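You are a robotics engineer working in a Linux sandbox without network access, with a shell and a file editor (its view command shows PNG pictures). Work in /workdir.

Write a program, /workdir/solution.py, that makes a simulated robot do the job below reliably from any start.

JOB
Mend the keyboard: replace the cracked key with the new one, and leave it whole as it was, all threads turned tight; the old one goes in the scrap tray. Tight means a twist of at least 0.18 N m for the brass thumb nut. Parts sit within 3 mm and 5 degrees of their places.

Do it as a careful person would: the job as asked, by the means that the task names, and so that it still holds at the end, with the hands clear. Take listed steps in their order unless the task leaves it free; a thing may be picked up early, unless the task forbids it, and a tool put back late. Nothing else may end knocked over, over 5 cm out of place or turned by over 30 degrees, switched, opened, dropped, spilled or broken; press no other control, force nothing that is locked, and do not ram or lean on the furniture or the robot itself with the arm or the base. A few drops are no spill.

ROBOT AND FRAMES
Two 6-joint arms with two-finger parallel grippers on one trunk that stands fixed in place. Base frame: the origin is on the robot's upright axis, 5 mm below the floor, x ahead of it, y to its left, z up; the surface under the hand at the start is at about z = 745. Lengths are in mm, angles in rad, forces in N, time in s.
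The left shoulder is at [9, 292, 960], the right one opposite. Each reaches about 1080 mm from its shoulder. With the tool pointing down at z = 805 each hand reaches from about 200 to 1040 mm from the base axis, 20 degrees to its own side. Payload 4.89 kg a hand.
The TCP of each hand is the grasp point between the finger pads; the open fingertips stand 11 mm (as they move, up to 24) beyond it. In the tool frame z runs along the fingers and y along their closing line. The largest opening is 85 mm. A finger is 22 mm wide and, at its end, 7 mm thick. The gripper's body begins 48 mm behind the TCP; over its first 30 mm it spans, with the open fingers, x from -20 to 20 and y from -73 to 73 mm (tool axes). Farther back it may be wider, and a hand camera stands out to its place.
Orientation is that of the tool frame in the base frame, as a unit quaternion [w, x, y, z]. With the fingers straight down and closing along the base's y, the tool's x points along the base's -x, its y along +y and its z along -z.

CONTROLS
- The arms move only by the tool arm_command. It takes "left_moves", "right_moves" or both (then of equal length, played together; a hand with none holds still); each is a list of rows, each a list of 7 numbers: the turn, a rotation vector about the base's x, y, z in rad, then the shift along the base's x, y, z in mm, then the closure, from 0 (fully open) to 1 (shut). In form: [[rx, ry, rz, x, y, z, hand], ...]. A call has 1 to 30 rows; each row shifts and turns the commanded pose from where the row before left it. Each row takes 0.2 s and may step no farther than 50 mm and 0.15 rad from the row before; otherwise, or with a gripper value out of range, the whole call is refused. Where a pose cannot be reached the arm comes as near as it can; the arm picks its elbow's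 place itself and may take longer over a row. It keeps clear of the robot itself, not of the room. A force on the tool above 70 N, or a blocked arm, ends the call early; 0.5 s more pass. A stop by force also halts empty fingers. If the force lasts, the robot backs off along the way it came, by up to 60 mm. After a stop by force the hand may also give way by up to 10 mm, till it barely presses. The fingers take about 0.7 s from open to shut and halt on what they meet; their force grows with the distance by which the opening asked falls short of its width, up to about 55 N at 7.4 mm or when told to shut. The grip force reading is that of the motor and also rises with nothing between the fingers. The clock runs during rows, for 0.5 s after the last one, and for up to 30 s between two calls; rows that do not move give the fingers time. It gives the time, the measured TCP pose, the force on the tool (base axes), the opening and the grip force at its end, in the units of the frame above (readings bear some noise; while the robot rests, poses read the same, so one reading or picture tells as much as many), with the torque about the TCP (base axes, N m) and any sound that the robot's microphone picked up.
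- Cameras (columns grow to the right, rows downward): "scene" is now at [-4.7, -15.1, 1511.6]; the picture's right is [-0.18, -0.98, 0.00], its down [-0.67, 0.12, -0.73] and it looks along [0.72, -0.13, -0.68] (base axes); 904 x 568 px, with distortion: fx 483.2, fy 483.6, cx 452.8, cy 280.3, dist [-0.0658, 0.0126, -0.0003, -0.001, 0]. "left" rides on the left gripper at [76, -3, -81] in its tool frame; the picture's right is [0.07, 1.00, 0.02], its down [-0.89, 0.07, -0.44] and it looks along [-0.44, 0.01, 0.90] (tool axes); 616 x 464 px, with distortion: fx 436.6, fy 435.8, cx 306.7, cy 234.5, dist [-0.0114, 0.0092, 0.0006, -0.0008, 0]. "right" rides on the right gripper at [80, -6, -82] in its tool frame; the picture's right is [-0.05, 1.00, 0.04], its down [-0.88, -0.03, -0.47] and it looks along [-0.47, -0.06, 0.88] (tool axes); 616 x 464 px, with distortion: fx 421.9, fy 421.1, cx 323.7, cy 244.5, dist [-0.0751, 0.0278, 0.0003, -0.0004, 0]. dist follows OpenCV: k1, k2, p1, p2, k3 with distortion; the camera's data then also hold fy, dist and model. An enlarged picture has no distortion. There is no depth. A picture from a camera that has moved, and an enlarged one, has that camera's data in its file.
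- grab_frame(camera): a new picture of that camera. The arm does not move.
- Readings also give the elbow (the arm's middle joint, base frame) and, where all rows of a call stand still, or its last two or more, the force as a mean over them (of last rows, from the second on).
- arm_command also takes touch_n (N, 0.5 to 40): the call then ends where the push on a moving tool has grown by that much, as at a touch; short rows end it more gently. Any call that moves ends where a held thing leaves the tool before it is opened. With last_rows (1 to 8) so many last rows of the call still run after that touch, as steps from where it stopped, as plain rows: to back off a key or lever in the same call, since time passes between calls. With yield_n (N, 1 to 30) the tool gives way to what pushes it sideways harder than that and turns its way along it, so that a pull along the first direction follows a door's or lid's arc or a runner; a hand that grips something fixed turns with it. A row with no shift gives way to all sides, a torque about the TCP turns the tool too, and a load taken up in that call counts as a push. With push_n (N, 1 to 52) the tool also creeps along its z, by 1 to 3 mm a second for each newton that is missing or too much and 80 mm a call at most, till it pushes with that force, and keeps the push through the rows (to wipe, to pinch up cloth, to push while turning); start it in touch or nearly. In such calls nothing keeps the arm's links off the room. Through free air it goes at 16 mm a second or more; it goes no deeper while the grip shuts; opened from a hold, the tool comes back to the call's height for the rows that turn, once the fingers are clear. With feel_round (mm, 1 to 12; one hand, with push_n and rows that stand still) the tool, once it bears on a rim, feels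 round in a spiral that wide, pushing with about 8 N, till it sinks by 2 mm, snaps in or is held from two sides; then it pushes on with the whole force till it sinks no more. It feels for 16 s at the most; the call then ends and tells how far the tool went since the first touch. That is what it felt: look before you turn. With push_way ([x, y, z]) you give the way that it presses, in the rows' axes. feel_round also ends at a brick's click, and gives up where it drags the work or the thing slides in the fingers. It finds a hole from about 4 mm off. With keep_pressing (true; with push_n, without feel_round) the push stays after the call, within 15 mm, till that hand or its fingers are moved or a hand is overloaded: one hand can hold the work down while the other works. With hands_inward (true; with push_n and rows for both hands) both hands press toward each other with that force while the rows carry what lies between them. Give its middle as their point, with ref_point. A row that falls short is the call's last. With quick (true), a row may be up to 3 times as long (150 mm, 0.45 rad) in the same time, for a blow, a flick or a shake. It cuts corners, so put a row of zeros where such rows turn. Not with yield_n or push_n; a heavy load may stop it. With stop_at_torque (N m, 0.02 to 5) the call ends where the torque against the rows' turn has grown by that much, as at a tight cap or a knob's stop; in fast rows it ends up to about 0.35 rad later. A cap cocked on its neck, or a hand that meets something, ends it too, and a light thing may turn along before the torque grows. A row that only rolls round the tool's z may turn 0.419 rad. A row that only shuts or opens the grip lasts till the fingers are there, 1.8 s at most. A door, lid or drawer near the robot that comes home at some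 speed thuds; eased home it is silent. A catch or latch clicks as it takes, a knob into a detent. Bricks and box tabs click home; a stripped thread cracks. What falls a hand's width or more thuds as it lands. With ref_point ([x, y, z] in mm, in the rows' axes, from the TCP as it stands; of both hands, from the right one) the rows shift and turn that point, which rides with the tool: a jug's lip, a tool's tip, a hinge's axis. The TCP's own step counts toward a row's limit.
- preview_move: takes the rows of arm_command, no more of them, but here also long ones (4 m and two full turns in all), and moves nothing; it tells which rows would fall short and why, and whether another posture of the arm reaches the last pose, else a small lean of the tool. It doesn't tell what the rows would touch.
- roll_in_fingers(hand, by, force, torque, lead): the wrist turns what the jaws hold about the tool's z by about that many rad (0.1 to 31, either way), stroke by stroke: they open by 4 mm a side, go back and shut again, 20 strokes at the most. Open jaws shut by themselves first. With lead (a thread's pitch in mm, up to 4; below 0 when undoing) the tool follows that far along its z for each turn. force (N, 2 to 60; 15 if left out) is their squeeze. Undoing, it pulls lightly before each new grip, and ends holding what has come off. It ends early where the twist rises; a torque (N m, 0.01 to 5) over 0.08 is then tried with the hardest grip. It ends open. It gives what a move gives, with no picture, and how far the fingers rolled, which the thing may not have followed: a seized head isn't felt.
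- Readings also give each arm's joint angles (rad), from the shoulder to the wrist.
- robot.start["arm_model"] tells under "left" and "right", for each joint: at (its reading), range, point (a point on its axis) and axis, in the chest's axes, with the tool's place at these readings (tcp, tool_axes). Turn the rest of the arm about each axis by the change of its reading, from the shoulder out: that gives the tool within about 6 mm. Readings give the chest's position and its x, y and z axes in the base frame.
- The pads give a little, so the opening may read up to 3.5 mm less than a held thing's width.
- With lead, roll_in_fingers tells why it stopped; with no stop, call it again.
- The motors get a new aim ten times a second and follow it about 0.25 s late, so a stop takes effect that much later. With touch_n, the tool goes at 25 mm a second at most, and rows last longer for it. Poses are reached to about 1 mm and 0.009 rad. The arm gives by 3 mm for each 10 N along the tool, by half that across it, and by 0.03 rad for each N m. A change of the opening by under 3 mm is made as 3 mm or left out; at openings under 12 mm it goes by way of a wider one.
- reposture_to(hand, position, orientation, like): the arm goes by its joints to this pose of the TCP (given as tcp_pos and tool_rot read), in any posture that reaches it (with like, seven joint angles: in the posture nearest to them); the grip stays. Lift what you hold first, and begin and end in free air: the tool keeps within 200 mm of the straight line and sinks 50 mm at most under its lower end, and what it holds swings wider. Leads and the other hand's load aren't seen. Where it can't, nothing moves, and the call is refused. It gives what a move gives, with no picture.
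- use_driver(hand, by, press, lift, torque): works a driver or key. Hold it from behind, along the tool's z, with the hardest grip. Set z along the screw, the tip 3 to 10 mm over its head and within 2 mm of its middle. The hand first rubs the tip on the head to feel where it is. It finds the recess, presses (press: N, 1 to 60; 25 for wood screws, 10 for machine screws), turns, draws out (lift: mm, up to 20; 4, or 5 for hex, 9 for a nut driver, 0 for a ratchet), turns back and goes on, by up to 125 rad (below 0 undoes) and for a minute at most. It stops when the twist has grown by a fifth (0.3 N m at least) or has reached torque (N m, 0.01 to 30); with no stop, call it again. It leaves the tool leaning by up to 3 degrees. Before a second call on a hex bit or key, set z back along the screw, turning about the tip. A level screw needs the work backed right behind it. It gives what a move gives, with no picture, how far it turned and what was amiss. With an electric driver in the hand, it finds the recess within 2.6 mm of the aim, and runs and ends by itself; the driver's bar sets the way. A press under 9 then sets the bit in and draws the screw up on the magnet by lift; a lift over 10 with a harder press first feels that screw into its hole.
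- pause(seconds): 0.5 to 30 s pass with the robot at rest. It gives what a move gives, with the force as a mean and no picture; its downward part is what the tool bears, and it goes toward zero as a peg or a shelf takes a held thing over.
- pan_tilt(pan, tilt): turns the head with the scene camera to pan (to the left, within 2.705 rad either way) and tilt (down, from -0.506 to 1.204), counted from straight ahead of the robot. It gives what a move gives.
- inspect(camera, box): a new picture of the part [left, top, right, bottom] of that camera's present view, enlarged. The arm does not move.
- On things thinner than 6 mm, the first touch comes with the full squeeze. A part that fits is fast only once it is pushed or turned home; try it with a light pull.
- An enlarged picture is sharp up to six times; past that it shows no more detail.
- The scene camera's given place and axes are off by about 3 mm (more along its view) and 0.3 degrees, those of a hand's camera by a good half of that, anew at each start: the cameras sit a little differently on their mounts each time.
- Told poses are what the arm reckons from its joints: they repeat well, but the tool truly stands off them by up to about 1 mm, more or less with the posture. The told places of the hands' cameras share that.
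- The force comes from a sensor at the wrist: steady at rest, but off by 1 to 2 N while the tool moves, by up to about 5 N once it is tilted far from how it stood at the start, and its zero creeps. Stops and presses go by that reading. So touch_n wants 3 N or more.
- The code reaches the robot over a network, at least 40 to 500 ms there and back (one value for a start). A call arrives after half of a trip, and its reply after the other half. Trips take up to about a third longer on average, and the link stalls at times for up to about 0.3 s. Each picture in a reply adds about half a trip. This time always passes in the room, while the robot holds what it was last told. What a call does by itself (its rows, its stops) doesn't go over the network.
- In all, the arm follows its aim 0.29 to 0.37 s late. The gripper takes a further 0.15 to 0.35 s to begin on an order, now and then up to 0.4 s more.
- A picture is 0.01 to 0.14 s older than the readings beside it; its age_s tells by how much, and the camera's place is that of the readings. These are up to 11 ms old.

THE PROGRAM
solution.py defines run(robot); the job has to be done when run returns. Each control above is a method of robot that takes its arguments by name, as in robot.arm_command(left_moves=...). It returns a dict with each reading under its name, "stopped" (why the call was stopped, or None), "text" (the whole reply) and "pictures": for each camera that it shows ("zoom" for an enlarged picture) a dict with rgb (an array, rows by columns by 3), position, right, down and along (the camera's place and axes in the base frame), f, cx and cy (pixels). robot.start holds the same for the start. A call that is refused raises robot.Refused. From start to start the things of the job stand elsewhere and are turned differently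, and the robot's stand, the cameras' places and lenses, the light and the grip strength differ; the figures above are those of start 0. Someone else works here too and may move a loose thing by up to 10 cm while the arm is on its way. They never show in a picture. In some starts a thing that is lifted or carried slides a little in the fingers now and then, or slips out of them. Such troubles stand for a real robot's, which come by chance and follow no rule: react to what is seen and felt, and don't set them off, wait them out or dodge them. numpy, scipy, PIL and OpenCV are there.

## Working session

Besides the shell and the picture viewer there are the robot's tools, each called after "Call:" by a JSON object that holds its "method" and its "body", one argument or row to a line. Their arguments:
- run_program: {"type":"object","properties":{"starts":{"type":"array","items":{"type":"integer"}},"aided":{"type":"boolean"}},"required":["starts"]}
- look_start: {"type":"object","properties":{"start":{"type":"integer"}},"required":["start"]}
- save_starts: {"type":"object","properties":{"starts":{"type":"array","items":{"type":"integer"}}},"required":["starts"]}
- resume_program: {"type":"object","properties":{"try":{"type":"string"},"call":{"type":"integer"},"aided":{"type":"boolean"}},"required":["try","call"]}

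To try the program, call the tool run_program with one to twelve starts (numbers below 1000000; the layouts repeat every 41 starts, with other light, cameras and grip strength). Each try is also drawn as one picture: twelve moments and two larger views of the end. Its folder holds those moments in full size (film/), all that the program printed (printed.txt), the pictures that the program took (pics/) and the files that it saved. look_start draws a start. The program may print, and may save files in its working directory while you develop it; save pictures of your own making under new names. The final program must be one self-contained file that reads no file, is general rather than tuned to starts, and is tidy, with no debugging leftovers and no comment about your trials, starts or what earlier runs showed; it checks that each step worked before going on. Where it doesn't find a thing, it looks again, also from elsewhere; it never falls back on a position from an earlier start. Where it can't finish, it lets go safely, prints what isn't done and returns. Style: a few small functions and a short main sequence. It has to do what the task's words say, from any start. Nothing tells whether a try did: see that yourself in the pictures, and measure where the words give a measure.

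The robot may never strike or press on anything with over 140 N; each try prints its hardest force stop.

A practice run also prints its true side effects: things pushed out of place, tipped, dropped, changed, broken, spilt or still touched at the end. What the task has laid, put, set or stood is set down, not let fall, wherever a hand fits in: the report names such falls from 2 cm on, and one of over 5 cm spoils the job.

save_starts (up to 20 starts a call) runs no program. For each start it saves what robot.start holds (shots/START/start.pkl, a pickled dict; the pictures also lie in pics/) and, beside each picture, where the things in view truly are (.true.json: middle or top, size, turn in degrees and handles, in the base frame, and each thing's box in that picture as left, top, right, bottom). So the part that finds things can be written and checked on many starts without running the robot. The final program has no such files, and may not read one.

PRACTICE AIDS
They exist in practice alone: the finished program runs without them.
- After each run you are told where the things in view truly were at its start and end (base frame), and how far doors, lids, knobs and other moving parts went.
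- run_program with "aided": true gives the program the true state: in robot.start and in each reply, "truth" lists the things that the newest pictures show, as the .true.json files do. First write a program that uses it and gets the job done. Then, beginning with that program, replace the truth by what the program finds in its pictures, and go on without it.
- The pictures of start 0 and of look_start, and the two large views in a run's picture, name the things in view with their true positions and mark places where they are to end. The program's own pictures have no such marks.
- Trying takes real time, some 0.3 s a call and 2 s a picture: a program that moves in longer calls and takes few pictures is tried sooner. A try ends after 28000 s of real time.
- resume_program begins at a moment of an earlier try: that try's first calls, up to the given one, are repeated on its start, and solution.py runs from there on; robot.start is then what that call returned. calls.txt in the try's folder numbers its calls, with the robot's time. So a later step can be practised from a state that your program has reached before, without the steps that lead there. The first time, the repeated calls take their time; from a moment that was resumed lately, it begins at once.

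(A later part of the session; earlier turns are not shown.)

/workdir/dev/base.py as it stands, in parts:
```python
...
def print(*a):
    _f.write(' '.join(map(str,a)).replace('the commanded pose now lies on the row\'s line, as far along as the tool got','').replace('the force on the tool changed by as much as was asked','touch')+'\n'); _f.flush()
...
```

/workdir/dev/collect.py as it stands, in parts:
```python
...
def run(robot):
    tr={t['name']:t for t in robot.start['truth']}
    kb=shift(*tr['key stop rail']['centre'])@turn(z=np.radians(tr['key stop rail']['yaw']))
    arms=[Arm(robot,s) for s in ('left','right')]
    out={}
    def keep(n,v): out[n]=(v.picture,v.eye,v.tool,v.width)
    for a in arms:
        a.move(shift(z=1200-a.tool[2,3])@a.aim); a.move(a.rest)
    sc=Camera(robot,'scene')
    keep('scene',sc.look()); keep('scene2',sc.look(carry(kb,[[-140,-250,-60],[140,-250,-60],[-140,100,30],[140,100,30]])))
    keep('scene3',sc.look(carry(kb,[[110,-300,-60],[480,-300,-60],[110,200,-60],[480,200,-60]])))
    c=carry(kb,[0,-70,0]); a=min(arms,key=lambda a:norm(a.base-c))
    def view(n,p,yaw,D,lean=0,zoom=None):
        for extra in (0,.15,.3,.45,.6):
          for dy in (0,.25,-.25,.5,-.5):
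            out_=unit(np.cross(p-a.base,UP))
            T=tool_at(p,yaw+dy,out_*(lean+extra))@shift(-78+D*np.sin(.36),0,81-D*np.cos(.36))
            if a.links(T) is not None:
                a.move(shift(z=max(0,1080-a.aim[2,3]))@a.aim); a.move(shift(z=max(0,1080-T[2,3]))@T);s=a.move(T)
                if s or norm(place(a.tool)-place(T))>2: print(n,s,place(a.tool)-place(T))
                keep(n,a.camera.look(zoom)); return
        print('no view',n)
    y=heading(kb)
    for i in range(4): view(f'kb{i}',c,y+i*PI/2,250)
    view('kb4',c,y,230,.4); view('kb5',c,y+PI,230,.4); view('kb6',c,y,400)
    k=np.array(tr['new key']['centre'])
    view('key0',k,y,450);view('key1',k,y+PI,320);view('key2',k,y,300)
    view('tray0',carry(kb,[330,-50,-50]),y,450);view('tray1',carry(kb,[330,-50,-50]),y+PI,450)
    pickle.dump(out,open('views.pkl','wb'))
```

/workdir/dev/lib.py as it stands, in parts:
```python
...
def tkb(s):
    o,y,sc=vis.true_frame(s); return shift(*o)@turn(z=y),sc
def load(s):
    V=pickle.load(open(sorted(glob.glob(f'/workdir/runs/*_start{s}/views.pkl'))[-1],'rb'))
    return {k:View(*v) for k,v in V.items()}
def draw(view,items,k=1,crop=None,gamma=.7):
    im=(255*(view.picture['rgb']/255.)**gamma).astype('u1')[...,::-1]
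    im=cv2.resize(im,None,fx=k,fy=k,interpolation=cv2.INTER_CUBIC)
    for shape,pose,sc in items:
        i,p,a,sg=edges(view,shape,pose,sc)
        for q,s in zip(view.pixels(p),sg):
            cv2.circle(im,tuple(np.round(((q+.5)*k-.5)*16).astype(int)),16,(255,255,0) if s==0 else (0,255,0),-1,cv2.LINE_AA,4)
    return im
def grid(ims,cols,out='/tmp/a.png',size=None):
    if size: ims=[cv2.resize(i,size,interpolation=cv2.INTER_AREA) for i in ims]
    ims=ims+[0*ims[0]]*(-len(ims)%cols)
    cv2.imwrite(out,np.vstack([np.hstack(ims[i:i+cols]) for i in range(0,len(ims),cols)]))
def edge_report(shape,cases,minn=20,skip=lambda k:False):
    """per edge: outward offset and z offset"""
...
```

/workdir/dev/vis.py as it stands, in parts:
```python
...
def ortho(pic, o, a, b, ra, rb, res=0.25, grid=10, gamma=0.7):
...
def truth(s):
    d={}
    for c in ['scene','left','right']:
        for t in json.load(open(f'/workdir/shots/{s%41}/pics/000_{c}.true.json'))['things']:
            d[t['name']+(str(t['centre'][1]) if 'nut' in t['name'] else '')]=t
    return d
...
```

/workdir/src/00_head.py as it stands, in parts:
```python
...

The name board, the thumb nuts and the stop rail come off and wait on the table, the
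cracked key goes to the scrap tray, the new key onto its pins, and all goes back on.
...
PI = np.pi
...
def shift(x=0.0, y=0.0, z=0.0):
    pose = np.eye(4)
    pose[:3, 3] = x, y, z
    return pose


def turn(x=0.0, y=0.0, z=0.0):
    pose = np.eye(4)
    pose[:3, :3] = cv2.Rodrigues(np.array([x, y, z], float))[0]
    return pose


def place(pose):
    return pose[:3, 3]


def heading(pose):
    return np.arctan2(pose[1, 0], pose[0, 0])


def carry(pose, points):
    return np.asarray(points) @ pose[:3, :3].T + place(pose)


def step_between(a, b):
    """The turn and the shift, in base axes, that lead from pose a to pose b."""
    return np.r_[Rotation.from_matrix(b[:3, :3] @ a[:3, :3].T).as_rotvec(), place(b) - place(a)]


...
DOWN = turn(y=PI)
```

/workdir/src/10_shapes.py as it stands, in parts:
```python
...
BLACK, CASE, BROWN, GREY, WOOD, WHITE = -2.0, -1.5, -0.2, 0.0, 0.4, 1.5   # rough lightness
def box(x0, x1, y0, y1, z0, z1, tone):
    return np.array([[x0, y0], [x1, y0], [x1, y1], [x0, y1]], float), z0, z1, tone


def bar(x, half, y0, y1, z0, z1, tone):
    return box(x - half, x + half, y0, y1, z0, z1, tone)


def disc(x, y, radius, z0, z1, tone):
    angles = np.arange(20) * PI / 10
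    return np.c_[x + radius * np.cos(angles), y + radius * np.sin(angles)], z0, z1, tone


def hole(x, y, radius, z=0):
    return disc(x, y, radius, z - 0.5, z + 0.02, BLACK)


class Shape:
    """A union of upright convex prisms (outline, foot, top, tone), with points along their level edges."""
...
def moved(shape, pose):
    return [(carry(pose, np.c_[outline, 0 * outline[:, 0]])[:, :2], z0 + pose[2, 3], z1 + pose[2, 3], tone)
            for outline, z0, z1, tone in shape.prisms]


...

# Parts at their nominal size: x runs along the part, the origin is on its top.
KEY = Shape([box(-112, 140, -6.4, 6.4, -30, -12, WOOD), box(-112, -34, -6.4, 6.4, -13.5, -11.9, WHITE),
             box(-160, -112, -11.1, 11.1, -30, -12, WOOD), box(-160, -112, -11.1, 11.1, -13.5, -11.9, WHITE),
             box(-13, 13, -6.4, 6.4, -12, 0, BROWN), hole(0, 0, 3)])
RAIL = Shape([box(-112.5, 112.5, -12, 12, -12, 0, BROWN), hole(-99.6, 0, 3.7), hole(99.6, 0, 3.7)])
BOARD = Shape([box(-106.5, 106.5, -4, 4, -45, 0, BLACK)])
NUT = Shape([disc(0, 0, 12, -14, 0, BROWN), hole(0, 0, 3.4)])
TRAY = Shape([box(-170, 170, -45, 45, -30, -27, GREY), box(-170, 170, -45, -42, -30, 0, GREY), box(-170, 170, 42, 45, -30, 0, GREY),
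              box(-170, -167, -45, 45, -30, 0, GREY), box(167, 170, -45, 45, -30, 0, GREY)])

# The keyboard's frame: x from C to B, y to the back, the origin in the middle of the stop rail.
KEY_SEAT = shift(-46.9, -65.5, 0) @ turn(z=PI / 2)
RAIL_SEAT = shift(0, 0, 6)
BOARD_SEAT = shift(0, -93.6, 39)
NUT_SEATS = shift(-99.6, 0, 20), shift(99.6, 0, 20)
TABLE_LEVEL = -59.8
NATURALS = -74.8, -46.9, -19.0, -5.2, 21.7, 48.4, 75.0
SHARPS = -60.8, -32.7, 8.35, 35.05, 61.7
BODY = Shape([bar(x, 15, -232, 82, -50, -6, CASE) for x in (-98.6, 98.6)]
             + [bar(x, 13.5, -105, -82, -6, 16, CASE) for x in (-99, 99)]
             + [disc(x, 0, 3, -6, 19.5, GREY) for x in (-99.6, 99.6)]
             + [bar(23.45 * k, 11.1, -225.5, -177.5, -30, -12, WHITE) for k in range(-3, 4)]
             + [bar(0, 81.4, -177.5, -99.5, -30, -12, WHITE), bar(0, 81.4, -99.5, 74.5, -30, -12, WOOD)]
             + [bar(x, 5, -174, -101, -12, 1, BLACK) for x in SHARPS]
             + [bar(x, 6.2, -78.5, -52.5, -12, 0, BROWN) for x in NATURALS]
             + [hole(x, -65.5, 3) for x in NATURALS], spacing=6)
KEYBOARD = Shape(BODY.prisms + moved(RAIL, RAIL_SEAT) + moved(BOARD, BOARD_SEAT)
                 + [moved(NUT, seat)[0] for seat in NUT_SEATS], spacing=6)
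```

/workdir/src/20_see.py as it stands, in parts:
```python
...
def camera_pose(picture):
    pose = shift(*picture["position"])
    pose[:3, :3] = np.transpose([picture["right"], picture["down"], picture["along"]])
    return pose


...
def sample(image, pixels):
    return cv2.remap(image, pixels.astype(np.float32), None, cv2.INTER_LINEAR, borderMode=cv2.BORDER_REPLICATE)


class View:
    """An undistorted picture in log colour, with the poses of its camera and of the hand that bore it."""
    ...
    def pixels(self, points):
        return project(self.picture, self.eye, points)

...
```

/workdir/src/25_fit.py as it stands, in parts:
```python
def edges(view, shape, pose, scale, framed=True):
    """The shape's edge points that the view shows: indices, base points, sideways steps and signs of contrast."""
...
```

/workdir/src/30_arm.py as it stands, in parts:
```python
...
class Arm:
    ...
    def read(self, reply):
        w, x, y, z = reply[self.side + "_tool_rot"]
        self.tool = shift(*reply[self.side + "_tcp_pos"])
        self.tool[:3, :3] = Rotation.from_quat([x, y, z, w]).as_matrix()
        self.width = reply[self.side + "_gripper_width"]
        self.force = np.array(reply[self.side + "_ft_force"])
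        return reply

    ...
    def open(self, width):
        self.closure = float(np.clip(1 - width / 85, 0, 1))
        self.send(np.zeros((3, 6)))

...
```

View /tmp/a.png

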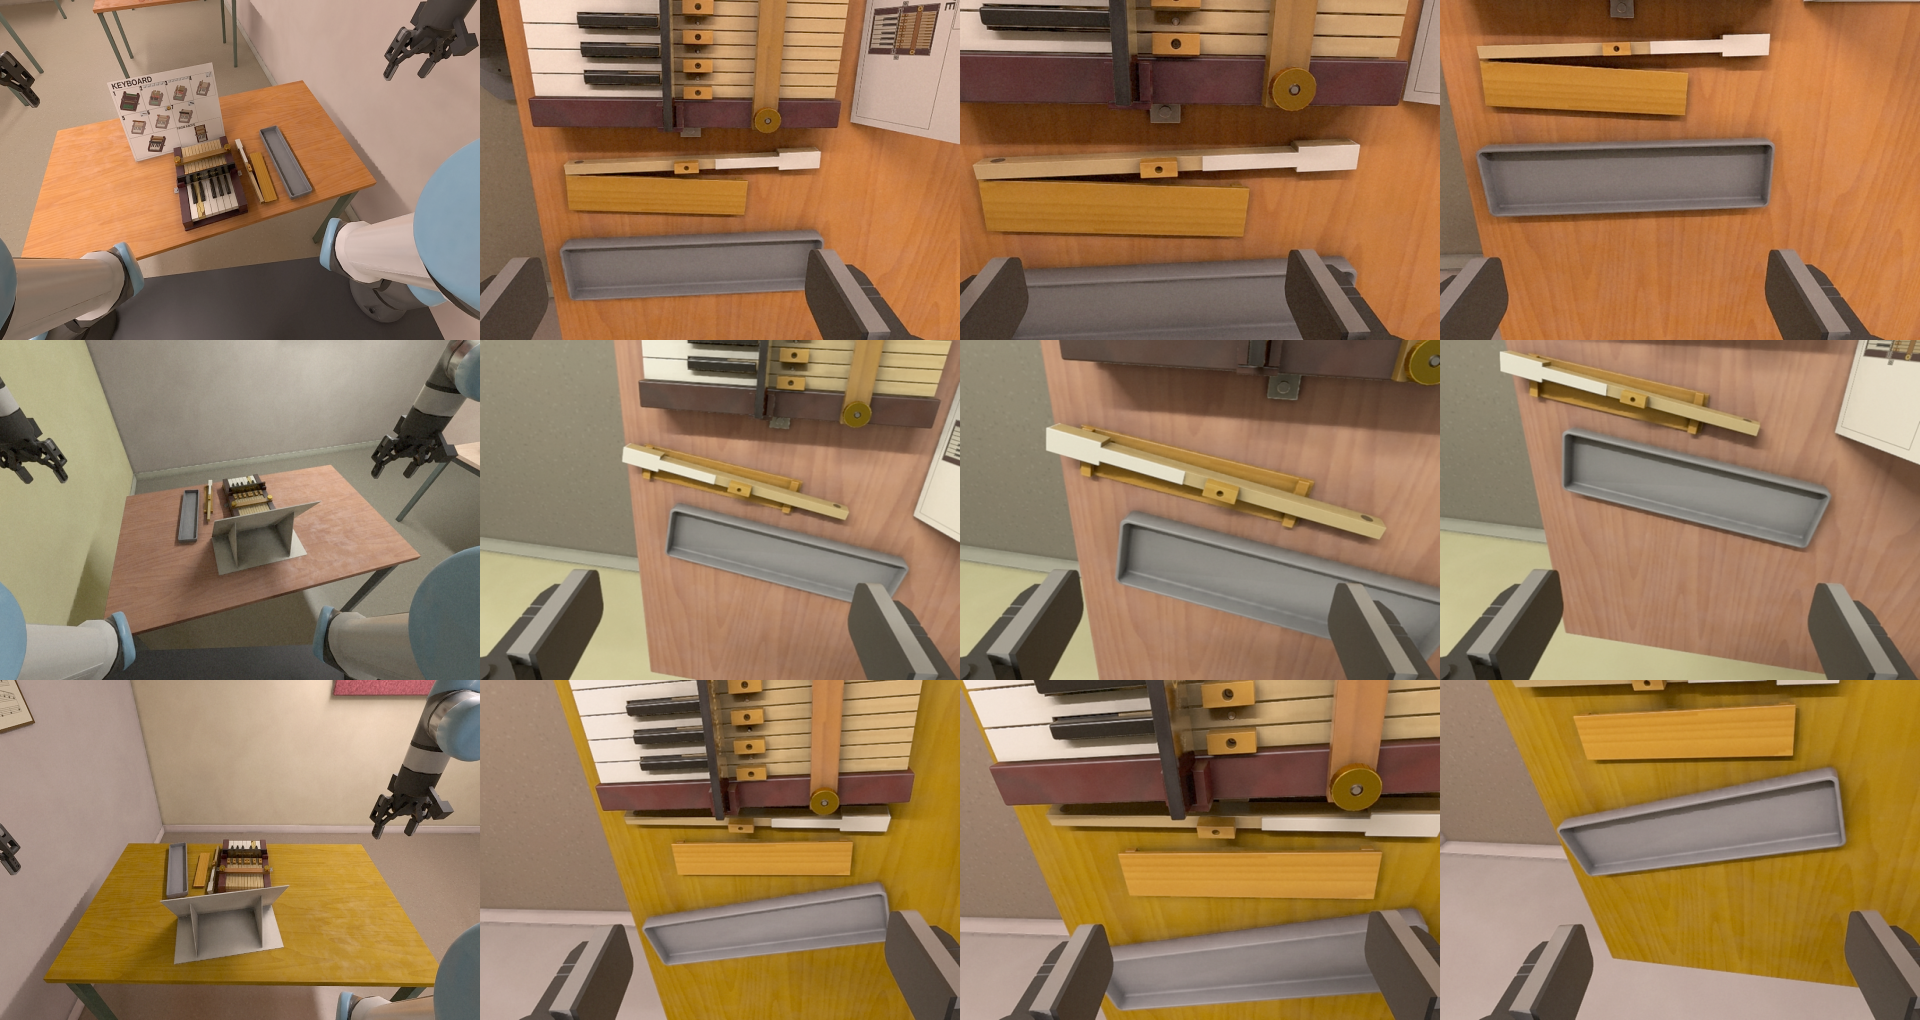

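```bash
cd /workdir; python3 - <<'E'
import re
p='src/10_shapes.py'; s=open(p).read()
i=s.index('# Parts at their nominal size')
s=s[:i]+'''# Parts at their nominal size: x runs along the part, the origin is on its top.
KEY = Shape([box(-112, 140.2, -6.4, 6.4, -30, -12, WOOD), box(-112, -34, -6.4, 6.4, -13.5, -11.9, WHITE),
             box(-159.8, -112, -11.1, 11.1, -30, -12, WOOD), box(-159.8, -112, -11.1, 11.1, -13.5, -11.9, WHITE),
             box(-13.8, 13.8, -6.4, 6.4, -12, 0, BROWN), hole(0, 0, 2.8)])
RAIL = Shape([box(-112.5, 112.5, -12, 12, -12, 0, BROWN), hole(-99.6, 0, 3.7), hole(99.6, 0, 3.7)])
BOARD = Shape([box(-106.5, 106.5, -4, 4, -45, 0, BLACK)])
NUT = Shape([disc(0, 0, 12, -14, 0, BROWN), hole(0, 0, 3.4)])
TRAY = Shape([box(-170, 170, -45, 45, -30, -27, GREY), box(-170, 170, -45, -42, -30, 0, GREY), box(-170, 170, 42, 45, -30, 0, GREY),
              box(-170, -167, -45, 45, -30, 0, GREY), box(167, 170, -45, 45, -30, 0, GREY)])

# The keyboard's frame: x from C to B, y to the back, the origin in the middle of the stop rail.
KEY_SEAT = shift(-46.9, -65.7, 0) @ turn(z=PI / 2)
RAIL_SEAT = shift(0, 0, 6)
BOARD_SEAT = shift(0, -93.5, 39)
NUT_SEATS = shift(-99.6, 0, 20), shift(99.6, 0, 20)
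TABLE_LEVEL = -59.8
NATURALS = -75.05, -46.9, -18.85, -5.15, 21.6, 48.35, 75.05
SHARPS = -60.8, -32.7, 8.35, 35.05, 61.7
BODY = Shape([bar(x, 15, -230, 81.3, -50, -6, CASE) for x in (-98.25, 98.25)]
             + [bar(x, 13.4, -105, -81.5, -6, 15, CASE) for x in (-99.1, 99.1)]
             + [disc(x, 0, 3, -6, 19.5, GREY) for x in (-99.6, 99.6)]
             + [bar(23.45 * k, 11.1, -225.5, -177.5, -30, -12, WHITE) for k in range(-3, 4)]
             + [bar(0, 81.4, -177.5, -99.5, -30, -12, WHITE), bar(0, 81.4, -99.5, 74.5, -30, -12, WOOD)]
             + [bar(x, 4.8, -174, -101.8, -12, 1, BLACK) for x in SHARPS]
             + [bar(x, 6.3, -79.5, -51.9, -12, 0, BROWN) for x in NATURALS]
             + [hole(x, -65.7, 2.8) for x in NATURALS], spacing=6)
KEYBOARD = Shape(BODY.prisms + moved(RAIL, RAIL_SEAT) + moved(BOARD, BOARD_SEAT)
                 + [moved(NUT, seat)[0] for seat in NUT_SEATS], spacing=6)


'''
open(p,'w').write(s)
E
cat > /tmp/t.py <<'E'
exec(open('/workdir/dev/lib.py').read())
cal={};cases=[]
for s in (2,4,7,9,11,16):
    V=load(s); T,sc=tkb(s)
    vs=[V[k] for k in V if k.startswith('kb')]
    e0=vs[0].eye.copy()
    P,S,q=fit(vs,KEYBOARD,T,sc,[5,5,5,.001,.001,.05,.05,2,2,2,.004,.004,.004])
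    d=inv(e0)@vs[0].eye
    cal[s]=(d,P,S)
    print(s,q,step_between(T,P)*[1e3,1e3,1e3,1,1,1],S/sc,step_between(np.eye(4),d)*[1e3,1e3,1e3,1,1,1])
    cases+=[(v,P,S) for v in vs]
pickle.dump(cal,open('/tmp/cal.pkl','wb'))
edge_report(KEYBOARD,cases,30)
for s in (2,4,7,9,11,16):
    t=vis.truth(s); print(s,t['new key'], t['key stop rail']['size'],t['name board']['size'],[t[k]['size'] for k in t if 'nut' in k])
E
python3 /tmp/t.py
```

```text
2 0.6777161652684849 [-0.65  3.4   0.12 -0.74  0.51 -0.76] 0.9949020292781866 [ 0.43 -1.69  3.04  1.42 -1.51 -0.56]
4 0.6383596673034616 [ 0.73 -5.75 -0.08  1.27  0.25 -0.62] 0.9946809337394458 [ 2.04  0.95 -3.34  1.11  1.48  0.75]
7 0.6573354071709793 [ 1.69  0.94 -0.74 -0.57  0.77  0.04] 0.9982645671722927 [-2.59 -1.69 -0.66  2.17  0.27  3.47]
9 0.5735650130472705 [-0.22 -3.37 -3.29  0.81  0.2  -0.69] 0.996412398203524 [ 0.25 -2.61  3.51 -1.07  0.8   0.64]
11 0.6462781130139941 [-0.46  3.24  4.42 -0.82  0.44 -0.44] 0.9974157083408896 [-0.85  1.57 -1.97  1.33 -1.13  0.62]
16 0.6553881514927866 [ 0.07 -4.25 -9.65  1.37  0.99 -0.01] 0.9974252929149087 [-4.7  -3.76  6.08  1.63  1.94 -0.63]
0 y0=-231.5 z-8.9 q0.6 | x1=-82.9 z-4.2 q0.3 | y1=81.5 z-6.7 q0.5 | x0=-113.0 z-50.9 q0.4 | x0=-113.1 z-6.5 q0.5
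1 y0=-230.9 z-8.3 q0.7 | x1=112.7 z-6.8 q0.4 | y1=81.6 z-6.8 q0.6 | x0=83.5 z-7.4 q0.4
2 y0=-105.1 z-5.7 q0.7 | y0=-105.3 z15.7 q0.6 | x1=-85.6 z-5.6 q0.5 | x1=-85.9 z15.4 q0.5 | y1=-80.9 z-6.8 q0.4 | y1=-80.5 z15.1 q0.4 | x0=-112.6 z13.6 q0.5
3 y0=-104.8 z-7.8 q0.5 | y0=-105.0 z14.3 q0.5 | x1=112.8 z12.8 q0.5 | y1=-81.4 z-8.7 q0.3 | y1=-80.7 z14.6 q0.3 | x0=84.9 z-6.6 q0.6 | x0=85.8 z14.7 q0.4
6 y0=-225.3 z-11.8 q0.7 | x1=-59.2 z-11.2 q0.7 | x0=-81.1 z-29.3 q0.4 | x0=-81.5 z-10.7 q0.6
7 y0=-225.2 z-11.9 q0.4 | x1=-35.6 z-12.4 q0.3 | x0=-57.9 z-11.2 q0.6
8 y0=-225.3 z-11.8 q0.8 | x1=-12.0 z-30.1 q0.6 | x1=-12.5 z-11.2 q0.7 | x0=-34.7 z-11.2 q0.7
9 y0=-225.3 z-11.7 q0.8 | x1=10.9 z-11.2 q0.7 | x0=-11.1 z-11.0 q0.7
10 y0=-225.2 z-11.6 q0.8 | x1=34.4 z-11.3 q0.7 | x0=12.3 z-10.9 q0.7
11 y0=-225.3 z-11.6 q0.8 | x1=57.8 z-11.4 q0.7 | x0=35.7 z-10.8 q0.6
12 y0=-225.3 z-11.7 q0.8 | x1=81.4 z-10.5 q0.7 | x0=59.1 z-10.8 q0.6
13 x1=81.5 z-10.3 q0.7 | y1=-99.6 z-10.6 q0.4 | x0=-81.2 z-29.2 q0.5 | x0=-81.6 z-10.5 q0.7
14 y0=-99.6 z-10.6 q0.4 | x1=81.0 z-27.9 q0.5 | x1=81.2 z-11.5 q0.6 | y1=75.7 z-11.6 q0.5 | x0=-81.2 z-31.2 q0.4 | x0=-81.2 z-11.6 q0.5
15 y0=-172.4 z1.5 q0.2 | x1=-54.3 z-12.0 q0.3 | x1=-55.4 z2.7 q0.3 | y1=-101.9 z-0.8 q0.6 | x0=-64.9 z-12.9 q0.3 | x0=-65.2 z0.2 q0.5
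16 y0=-173.5 z2.1 q0.1 | x1=-29.5 z-14.4 q0.2 | x1=-28.1 z-1.0 q0.4 | y1=-101.9 z-1.1 q0.6 | x0=-37.9 z-9.6 q0.3 | x0=-37.3 z0.0 q0.4
17 y0=-173.9 z1.6 q0.1 | x1=12.8 z-14.1 q0.1 | x1=13.0 z-1.3 q0.4 | y1=-101.8 z-1.3 q0.6 | x0=3.9 z-14.2 q0.2 | x0=3.7 z-0.1 q0.4
18 y0=-172.8 z3.5 q0.0 | x1=38.8 z-16.3 q0.2 | x1=39.8 z-1.3 q0.4 | y1=-101.8 z-1.3 q0.7 | x0=31.4 z-14.4 q0.2 | x0=30.3 z0.1 q0.4
19 y0=-173.9 z2.3 q0.1 | x1=65.9 z-10.0 q0.6 | x1=66.5 z-0.9 q0.5 | y1=-101.9 z-1.1 q0.7 | x0=57.2 z-13.7 q0.2 | x0=56.7 z2.0 q0.2
20 y0=-79.7 z-0.2 q0.7 | x1=-68.8 z-10.7 q0.3 | x1=-68.6 z-0.2 q0.7 | y1=-52.5 z-13.9 q0.6 | y1=-51.8 z-0.2 q0.7 | x0=-81.2 z-9.4 q0.2 | x0=-81.7 z-0.8 q0.7
21 y0=-79.5 z-0.2 q0.7 | x1=-40.8 z-11.3 q0.2 | x1=-40.5 z-0.2 q0.7 | y1=-52.2 z-13.1 q0.6 | y1=-51.9 z-0.3 q0.6 | x0=-53.5 z-11.9 q0.4 | x0=-53.3 z-0.1 q0.6
22 y0=-79.6 z-0.2 q0.7 | x1=-12.7 z-14.1 q0.4 | x1=-12.5 z-0.2 q0.7 | y1=-52.1 z-12.8 q0.6 | y1=-51.9 z-0.4 q0.6 | x0=-26.1 z-9.2 q0.4 | x0=-25.2 z-0.3 q0.7
23 y0=-79.6 z-0.2 q0.7 | x1=0.9 z-11.6 q0.2 | x1=1.1 z-0.2 q0.7 | y1=-52.4 z-13.8 q0.6 | y1=-51.9 z-0.4 q0.7 | x0=-11.2 z-0.2 q0.7
24 y0=-79.5 z-0.2 q0.7 | x1=28.4 z-8.2 q0.4 | x1=27.8 z-0.2 q0.7 | y1=-52.0 z-12.5 q0.6 | y1=-51.9 z-0.5 q0.6 | x0=15.5 z-10.8 q0.4 | x0=15.5 z-0.3 q0.7
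25 y0=-79.5 z-0.2 q0.7 | x1=54.6 z-11.0 q0.2 | x1=54.6 z-0.1 q0.7 | y1=-52.1 z-12.8 q0.6 | y1=-51.9 z-0.3 q0.7 | x0=41.8 z-10.2 q0.4 | x0=42.3 z-0.4 q0.7
26 y0=-79.6 z-0.3 q0.6 | x1=81.4 z-0.0 q0.7 | y1=-52.0 z-12.3 q0.6 | y1=-51.8 z-0.1 q0.6 | x0=67.3 z-8.8 q0.2 | x0=69.0 z-0.3 q0.7
27 r2.79 c(-75.12,-65.77) z-0.2 q0.7 | r2.76 c(-75.12,-65.77) z-0.3 q0.7
28 r2.77 c(-46.98,-65.74) z-0.2 q0.7 | r2.76 c(-46.96,-65.74) z-0.2 q0.7
29 r2.75 c(-18.87,-65.73) z-0.3 q0.7 | r2.76 c(-18.86,-65.73) z-0.2 q0.7
30 r2.76 c(-5.15,-65.74) z-0.2 q0.7 | r2.77 c(-5.14,-65.73) z-0.1 q0.7
31 r2.77 c(21.61,-65.73) z-0.2 q0.7 | r2.77 c(21.61,-65.72) z-0.1 q0.7
32 r2.80 c(48.37,-65.73) z-0.1 q0.7 | r2.79 c(48.36,-65.71) z-0.1 q0.7
33 r2.81 c(75.15,-65.72) z-0.1 q0.7 | r2.79 c(75.13,-65.70) z-0.1 q0.7
34 y0=-10.9 z-5.7 q0.4 | y0=-11.0 z6.0 q0.5 | y1=13.0 z-5.4 q0.3 | y1=13.0 z5.8 q0.5 | x0=-112.9 z-5.6 q0.7 | x0=-112.1 z6.4 q0.4
37 y0=-96.4 z-6.4 q0.3 | y0=-96.7 z37.8 q0.5 | x1=106.3 z38.0 q0.6 | y1=-90.3 z-8.2 q0.1 | y1=-89.1 z38.0 q0.4 | x0=-106.6 z38.0 q0.5
38 r11.83 c(-100.00,0.02) z5.7 q0.2 | r12.45 c(-99.69,0.78) z20.0 q0.4
39 r11.69 c(99.96,0.14) z5.4 q0.2 | r12.41 c(99.36,0.52) z20.0 q0.4
2 {'name': 'new key', 'centre': [540.0, -94.0, 759.0], 'size': [24.0, 323.0, 32.0], 'yaw': 103.0, 'tilt': 0, 'foot_top_z': [743.0, 776.0], 'box': [408, -10, 455, 260]} [242.0, 26.0, 13.0] [230.0, 9.0, 48.0] [[26.0, 26.0, 15.0], [26.0, 26.0, 15.0]]
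4 {'name': 'new key', 'centre': [850.0, 80.0, 765.0], 'size': [22.0, 303.0, 30.0], 'yaw': 90.0, 'tilt': 0, 'foot_top_z': [750.0, 780.0]} [227.0, 24.0, 12.0] [215.0, 8.0, 45.0] [[24.0, 24.0, 14.0], [24.0, 24.0, 14.0]]
7 {'name': 'new key', 'centre': [651.0, -374.0, 759.0], 'size': [21.0, 288.0, 29.0], 'yaw': -136.0, 'tilt': 4, 'foot_top_z': [736.0, 781.0], 'box': [295, -20, 589, 229]} [216.0, 23.0, 11.0] [205.0, 8.0, 43.0] [[23.0, 23.0, 13.0], [23.0, 23.0, 13.0]]
9 {'name': 'new key', 'centre': [693.0, 49.0, 769.0], 'size': [24.0, 326.0, 32.0], 'yaw': -101.0, 'tilt': 0, 'foot_top_z': [753.0, 785.0], 'box': [594, 250, 641, 338]} [244.0, 26.0, 13.0] [231.0, 9.0, 49.0] [[26.0, 26.0, 15.0], [26.0, 26.0, 15.0]]
11 {'name': 'new key', 'centre': [492.0, -41.0, 757.0], 'size': [22.0, 301.0, 30.0], 'yaw': -97.0, 'tilt': 3, 'foot_top_z': [735.0, 779.0], 'box': [322, -15, 383, 190]} [226.0, 24.0, 12.0] [214.0, 8.0, 45.0] [[24.0, 24.0, 14.0], [24.0, 24.0, 14.0]]
16 {'name': 'new key', 'centre': [894.0, 2.0, 755.0], 'size': [24.0, 319.0, 32.0], 'yaw': -100.0, 'tilt': 16, 'foot_top_z': [736.0, 774.0]} [239.0, 25.0, 13.0] [227.0, 8.0, 48.0] [[26.0, 26.0, 15.0], [26.0, 26.0, 15.0]]
```

```bash
cd /workdir; cat > /tmp/t.py <<'E'
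exec(open('/workdir/dev/lib.py').read())
cal=pickle.load(open('/tmp/cal.pkl','rb'))
ims=[]
for s in (2,11):
    V=load(s); d,P,S=cal[s]
    for k in ('tray0','tray1'):
        v=V[k]; v.eye=v.eye@d
        pic=dict(v.picture,position=place(v.eye),right=v.eye[:3,0],down=v.eye[:3,1],along=v.eye[:3,2])
        ims.append(vis.ortho(pic,carry(P,S*np.array([0,0,TABLE_LEVEL+25])),S*P[:3,1],-S*P[:3,0],(-260,180),(-420,-220),res=.5,grid=20))
grid(ims,2)
E
python3 /tmp/t.py
```

```text
(no output)
```

View /tmp/a.png

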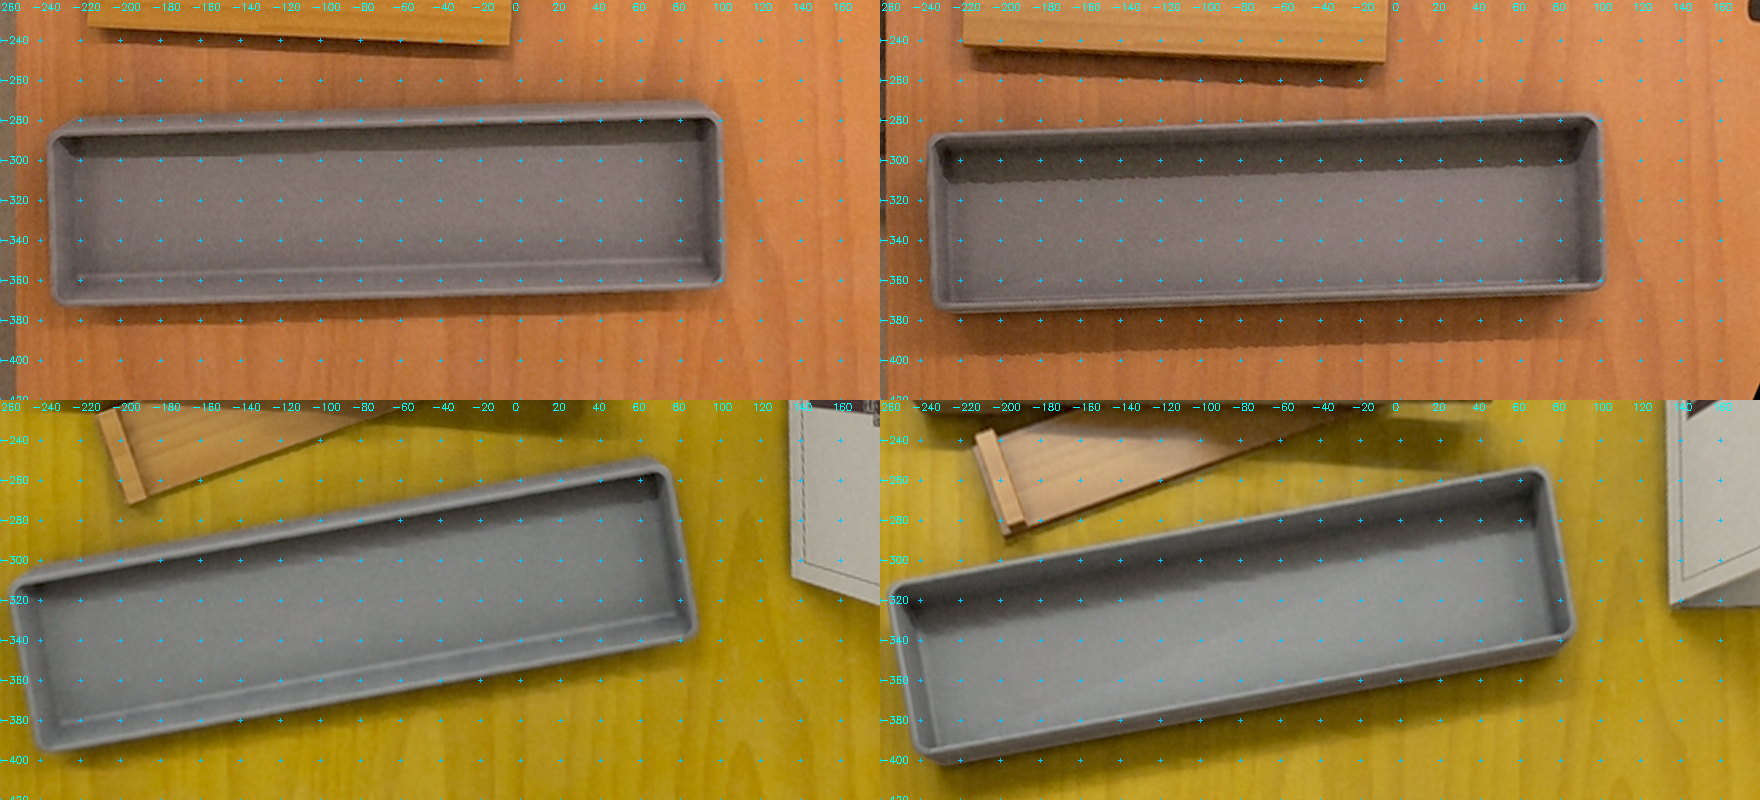

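```bash
cd /workdir; python3 - <<'E'
p='src/10_shapes.py'; s=open(p).read()
i=s.index('TRAY = '); j=s.index('\n\n# The keyboard')
s=s[:i]+'''TRAY = Shape([box(-166, 166, -41, 41, -25, -22, GREY)]
             + [box(-168, 168, y, y + 3, -24, 0, GREY) for y in (-43, 40)]
             + [box(x, x + 3, -43, 43, -24, 0, GREY) for x in (-168, 165)])'''+s[j:]
open(p,'w').write(s)
E
cat > src/26_search.py <<'E'
def edge_maps(view, grid):
    """For 16 directions: how clearly the picture grows lighter that way at the grid's points."""
    fine = cv2.resize(view.pixels(grid), None, fx=2, fy=2)
    image = cv2.GaussianBlur(sample(view.image, fine), (0, 0), 0.8)
    dy, dx = np.gradient(image, axis=(0, 1))
    slopes = [dx * np.cos(k * PI / 8) + dy * np.sin(k * PI / 8) for k in range(8)]
    sizes = [norm(slope, axis=2) for slope in slopes]
    clear = [np.maximum(sizes[k] - 1.5 * sizes[k - 4], 0) / (sizes[k] + 0.03) for k in range(8)]
    maps = [cv2.dilate(np.float32(clear[k] * (sign * slopes[k].sum(2) > 0)), np.ones((3, 3)))
            for sign, k in product((1, -1), range(8))]
    return [cv2.resize(one, grid.shape[1::-1], interpolation=cv2.INTER_AREA) for one in maps]


def search(view, shape, centre, radius, scales, grain, count=5):
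    """The likeliest level poses and scales of the shape within the radius of the centre, at its height."""
    above = View(dict(view.picture, rgb=np.zeros((1, 1, 3)), f=3000), shift(z=2000) @ DOWN)
    _, points, aside, signs = edges(above, shape, np.eye(4), 1, framed=False)
    chosen = np.flatnonzero(points[:, 2] > -13)
    points, aside, signs = (x[chosen[::1 + len(chosen) // 150]] for x in (points, aside, signs))
    extent = norm(points[:, :2], axis=1).max() * max(scales)
    half, margin = int(radius / grain), int(extent / grain) + 1
    axis = grain * np.arange(-half - margin, half + margin + 1)
    levels = 6 * np.round(points[:, 2] / 6)
    maps = {z: edge_maps(view, np.dstack(np.meshgrid(axis, axis, z)) + centre) for z in set(levels)}
    for one in maps.values():
        one += [np.maximum(one[k], one[k - 8]) for k in range(16)]
    best, found = np.zeros((2 * half + 1,) * 2, np.float32), np.zeros((2 * half + 1,) * 2 + (2,))
    for yaw, scale in product(np.arange(0, 2 * PI, 2.5 * grain / extent), scales):
        cells = np.round(carry(turn(z=yaw), scale * points)[:, :2] / grain).astype(int) + margin
        ways = np.round((np.arctan2(aside[:, 1], aside[:, 0]) + yaw) * 8 / PI + 8 * (signs < 0)).astype(int) % 16
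        score = sum(maps[z][way][y:y + 2 * half + 1, x:x + 2 * half + 1]
                    for z, way, (x, y) in zip(levels, ways + 16 * (signs == 0), cells))
        found[score > best] = yaw, scale
        best = np.maximum(best, score)
    peaks = np.argwhere(best == cv2.dilate(best, np.ones((5, 5))))
    return [(shift(*centre) @ shift(axis[x + margin], axis[y + margin]) @ turn(z=found[y, x, 0]), found[y, x, 1], best[y, x] / len(points))
            for y, x in sorted(peaks, key=lambda peak: -best[tuple(peak)])[:count]]


E
cat > /tmp/t.py <<'E'
exec(open('/workdir/dev/lib.py').read())
def undist(p):
    K=np.array([[p['f'],0,p['cx']],[0,p['fy'],p['cy']],[0,0,1]]);K2=K.copy();K2[1,1]=K[0,0]
    return dict(p,rgb=cv2.undistort(p['rgb'],K,np.array(p['dist']),None,K2))
for s in (2,4,7,9,11,16):
    V=load(s); T,sc=tkb(s); t=time.time()
    R=search(V['scene'],KEYBOARD,np.array([680,0,802]),400,(.93,.97,1.01,1.05,1.1),4,3)
    t=time.time()-t
    for P,S,b in R:
        P2,S2,q=fit([V['scene']],KEYBOARD,P,S,[5,5,0,0,0,.05,.05],(8,6,4,3,2))
        print(s,round(t,1),round(b,3),step_between(T,P)[2:],round(S/sc,3),'->',step_between(T,P2)[2:],round(S2/sc,3),round(q,2))
E
python3 /tmp/t.py
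```

```text
2 3.2 0.411 [-0.01 -9.45 -3.3  -5.92] 0.975 -> [ 0.01 -3.78 -1.57 -5.92] 1.012 0.5
2 3.2 0.369 [ -0.08  -9.45 -19.3   -5.92] 0.975 -> [ -0.08  -6.37 -16.86  -5.92] 0.975 0.35
2 3.2 0.362 [ -0.12 -25.45 -27.3   -5.92] 0.901 -> [ -0.11 -24.32 -26.61  -5.92] 0.904 0.29
4 3.0 0.378 [ 0.01 -7.26  7.25  3.28] 1.0 -> [ 0.   -6.49  6.87  3.28] 0.996 0.59
4 3.0 0.338 [-0.1  -7.26 23.25  3.28] 0.96 -> [-0.08 -6.48 22.1   3.28] 0.969 0.44
4 3.0 0.302 [  0.01   0.74 -16.75   3.28] 0.96 -> [ -0.     2.02 -14.77   3.28] 0.935 0.41
7 3.0 0.405 [ 0.03 -4.16 11.02  8.32] 0.969 -> [ 0.01 -5.61  4.68  8.32] 0.987 0.69
7 3.0 0.376 [ -0.12 -36.16  -0.98   8.32] 0.969 -> [ -0.12 -33.3   -0.44   8.32] 0.972 0.32
7 3.0 0.374 [ -0.12 -24.16  -4.98   8.32] 0.969 -> [ -0.12 -22.05  -6.05   8.32] 0.982 0.38
9 2.9 0.379 [ 0.03  0.32  1.97 -2.65] 1.012 -> [-0.01  2.02  4.46 -2.65] 1.004 0.65
9 2.9 0.312 [ -3.12 144.32 -18.03  -2.65] 1.012 -> [ -3.14 144.66 -21.06  -2.65] 0.991 0.35
9 2.9 0.3 [ -0.01  -3.68 -22.03  -2.65] 1.012 -> [ -0.    -3.7  -25.33  -2.65] 1.02 0.48
11 3.1 0.444 [  0.02 -16.34   3.39   8.  ] 0.967 -> [  0.   -16.05   0.56   8.  ] 0.984 0.5
11 3.1 0.43 [ -0.09 -20.34 -12.61   8.  ] 0.967 -> [ -0.08 -18.04 -11.33   8.  ] 0.961 0.38
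11 3.1 0.407 [  0.2  -36.34  19.39   8.  ] 0.927 -> [  0.19 -35.55  18.79   8.  ] 0.939 0.32
16 3.0 0.44 [ 0.   -5.39  0.08  1.23] 0.987 -> [-0.   -5.61 -0.21  1.23] 1.006 0.75
16 3.0 0.354 [-0.03  2.61 32.08  1.23] 0.987 -> [-0.01 -0.81 28.78  1.23] 1.004 0.57
16 3.0 0.344 [ -3.14 134.61 -19.92   1.23] 0.987 -> [ -3.14 138.31 -22.09   1.23] 0.99 0.36
```

```bash
cd /workdir; cat >> dev/lib.py <<'E'
def undist(p):
    K=np.array([[p['f'],0,p['cx']],[0,p['fy'],p['cy']],[0,0,1]]);K2=K.copy();K2[1,1]=K[0,0]
    return dict(p,rgb=cv2.undistort(p['rgb'],K,np.array(p['dist']),None,K2))
def start(s): return pickle.load(open(f'/workdir/shots/{s%41}/start.pkl','rb'))
E
cat > /tmp/t.py <<'E'
exec(open('/workdir/dev/lib.py').read())
ims=[];out={}
for s in range(20):
    p=undist(start(s)['pictures']['scene']); v=View(p,camera_pose(p)); T,sc=tkb(s)
    R=search(v,KEYBOARD,np.array([680,0,802]),400,(.93,.97,1.01,1.05,1.1),4,6)
    F=[fit([v],KEYBOARD,P,S,[5,5,0,0,0,.05,.05],(8,6,4,3,2)) for P,S,b in R]
    i=np.argmax([f[2] for f in F]); P2,S2,q=F[i]
    line=f'{s} {i} {step_between(T,P2)[2:]} {S2/sc:.2f} q{q:.2f}'
    items=[(KEYBOARD,P2,S2)]
    for sh,h in ((TRAY,25),(KEY,36)):
        c=carry(T,sc*np.array([280,-50,TABLE_LEVEL+h]))
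        R=search(v,sh,c,200,[sc],3,6)
        F=[fit([v],sh,P,S,[5,5,2,0,0,.05],(8,6,4,3,2)) for P,S,b in R]
        i=np.argmax([f[2] for f in F]); P,S,q=F[i]; items.append((sh,P,S))
        line+=f' | {i} {place(inv(T)@P)/sc} {heading(inv(T)@P):.2f} q{q:.2f}'
    out[s]=items[1][1]
    print(line)
    c=v.pixels(carry(T,[150,-50,0])).astype(int); im=draw(v,items,2); im=cv2.getRectSubPix(im,(500,400),tuple(map(float,2*c))); ims.append(im)
grid(ims,5,size=(380,300)); pickle.dump(out,open('dev/trays.pkl','wb'))
E
python3 /tmp/t.py
```

```text
0 0 [-0.   14.5  -4.75 -5.18] 1.02 q0.67 | 0 [335.89 -61.93 -34.68] -1.52 q0.54 | 0 [152.04 -26.58 -23.4 ] 1.62 q0.69
1 0 [  0.01  11.3  -10.9   -2.12] 1.02 q0.55 | 0 [344.61 -62.08 -33.89] -1.84 q0.53 | 0 [ 163.19 -178.28  -24.38] -1.77 q0.65
2 0 [ 0.01 -3.09 -1.44 -5.92] 1.01 q0.45 | 0 [327.71 -68.72 -34.31] 1.60 q0.64 | 0 [169.44 -83.14 -22.21] -1.52 q0.77
3 0 [ 0.    9.3   0.66 -3.93] 1.01 q0.70 | 0 [314.24 -53.71 -34.7 ] -1.53 q0.64 | 0 [179.8  -30.37 -23.36] 1.78 q0.62
4 0 [ 0.   -5.67  6.69  3.28] 1.00 q0.57 | 0 [340.84 -51.48 -34.94] -1.73 q0.64 | 0 [ 213.3  -138.48  -23.53] -1.81 q0.57
5 0 [ 0.   -0.24 -2.4   2.83] 1.00 q0.63 | 0 [340.78 -52.77 -33.58] -1.73 q0.55 | 0 [165.78 -75.27 -23.88] 1.45 q0.70
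6 0 [-0.    1.05 -2.94  7.05] 1.00 q0.71 | 1 [  73.62 -139.04  -35.16] -1.57 q0.70 | 0 [ 172.23 -112.59  -23.91] 1.57 q0.75
7 0 [ 0.01 -5.24  4.69  8.32] 0.99 q0.67 | 0 [317.47 -59.35 -35.13] 1.30 q0.59 | 0 [193.13  16.17 -22.59] 1.36 q0.58
8 2 [-0.01  4.23  7.04 -3.68] 1.04 q0.40 | 0 [345.66 -59.28 -34.17] 1.35 q0.67 | 0 [162.16  34.08 -23.13] -1.74 q0.59
9 0 [-0.01  2.74  4.58 -2.65] 1.01 q0.61 | 0 [328.9  -56.04 -34.7 ] -1.53 q0.45 | 0 [185.6   42.54 -23.15] -1.58 q0.48
10 0 [ 0.01 -8.04 -5.13  3.74] 0.99 q0.64 | 0 [359.42 -70.84 -36.16] -1.83 q0.70 | 0 [234.43 -70.44 -24.06] 1.54 q0.78
11 2 [ 0.01 -7.42  0.12  8.  ] 0.98 q0.66 | 0 [321.63 -82.13 -35.95] -1.39 q0.61 | 0 [200.6  -91.55 -23.29] 1.54 q0.84
12 0 [ 0.   -6.96  3.88 12.33] 0.99 q0.63 | 2 [  38.14 -136.74  -35.32] 1.57 q0.57 | 0 [ 229.94 -106.9   -23.54] -1.68 q0.59
13 0 [ 0.   -7.82  0.12  7.58] 0.98 q0.67 | 0 [337.84 -15.81 -35.13] 1.82 q0.66 | 0 [195.27 -95.93 -23.25] -1.46 q0.69
14 1 [  0.   -13.51  -1.34  10.86] 1.01 q0.44 | 0 [317.22 -70.   -34.87] 1.62 q0.69 | 0 [207.07 -99.33 -23.48] -1.36 q0.74
15 0 [ 0.01 -2.77  2.06  4.09] 1.00 q0.60 | 0 [313.63 -43.53 -34.28] 1.72 q0.63 | 0 [177.68 -46.93 -23.6 ] -1.51 q0.72
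16 0 [-0.   -4.79 -0.44  1.23] 1.01 q0.70 | 0 [328.57 -65.29 -34.63] 1.79 q0.60 | 0 [146.12 -77.63 -23.71] -1.61 q0.66
17 0 [  0.01 -10.07   0.01   6.47] 0.99 q0.64 | 0 [378.   -58.75 -35.11] 1.37 q0.63 | 0 [193.3  -97.97 -23.37] -1.97 q0.73
18 0 [-0.    1.92  3.29  4.84] 1.00 q0.66 | 1 [344.52 -72.86 -34.58] -1.79 q0.44 | 0 [176.48 -48.72 -23.61] 1.41 q0.66
19 0 [ 0.   -8.26  1.49  1.85] 0.99 q0.57 | 2 [323.39 -28.2  -34.8 ] -1.58 q0.46 | 0 [191.48  57.09 -23.07] 1.50 q0.65
```

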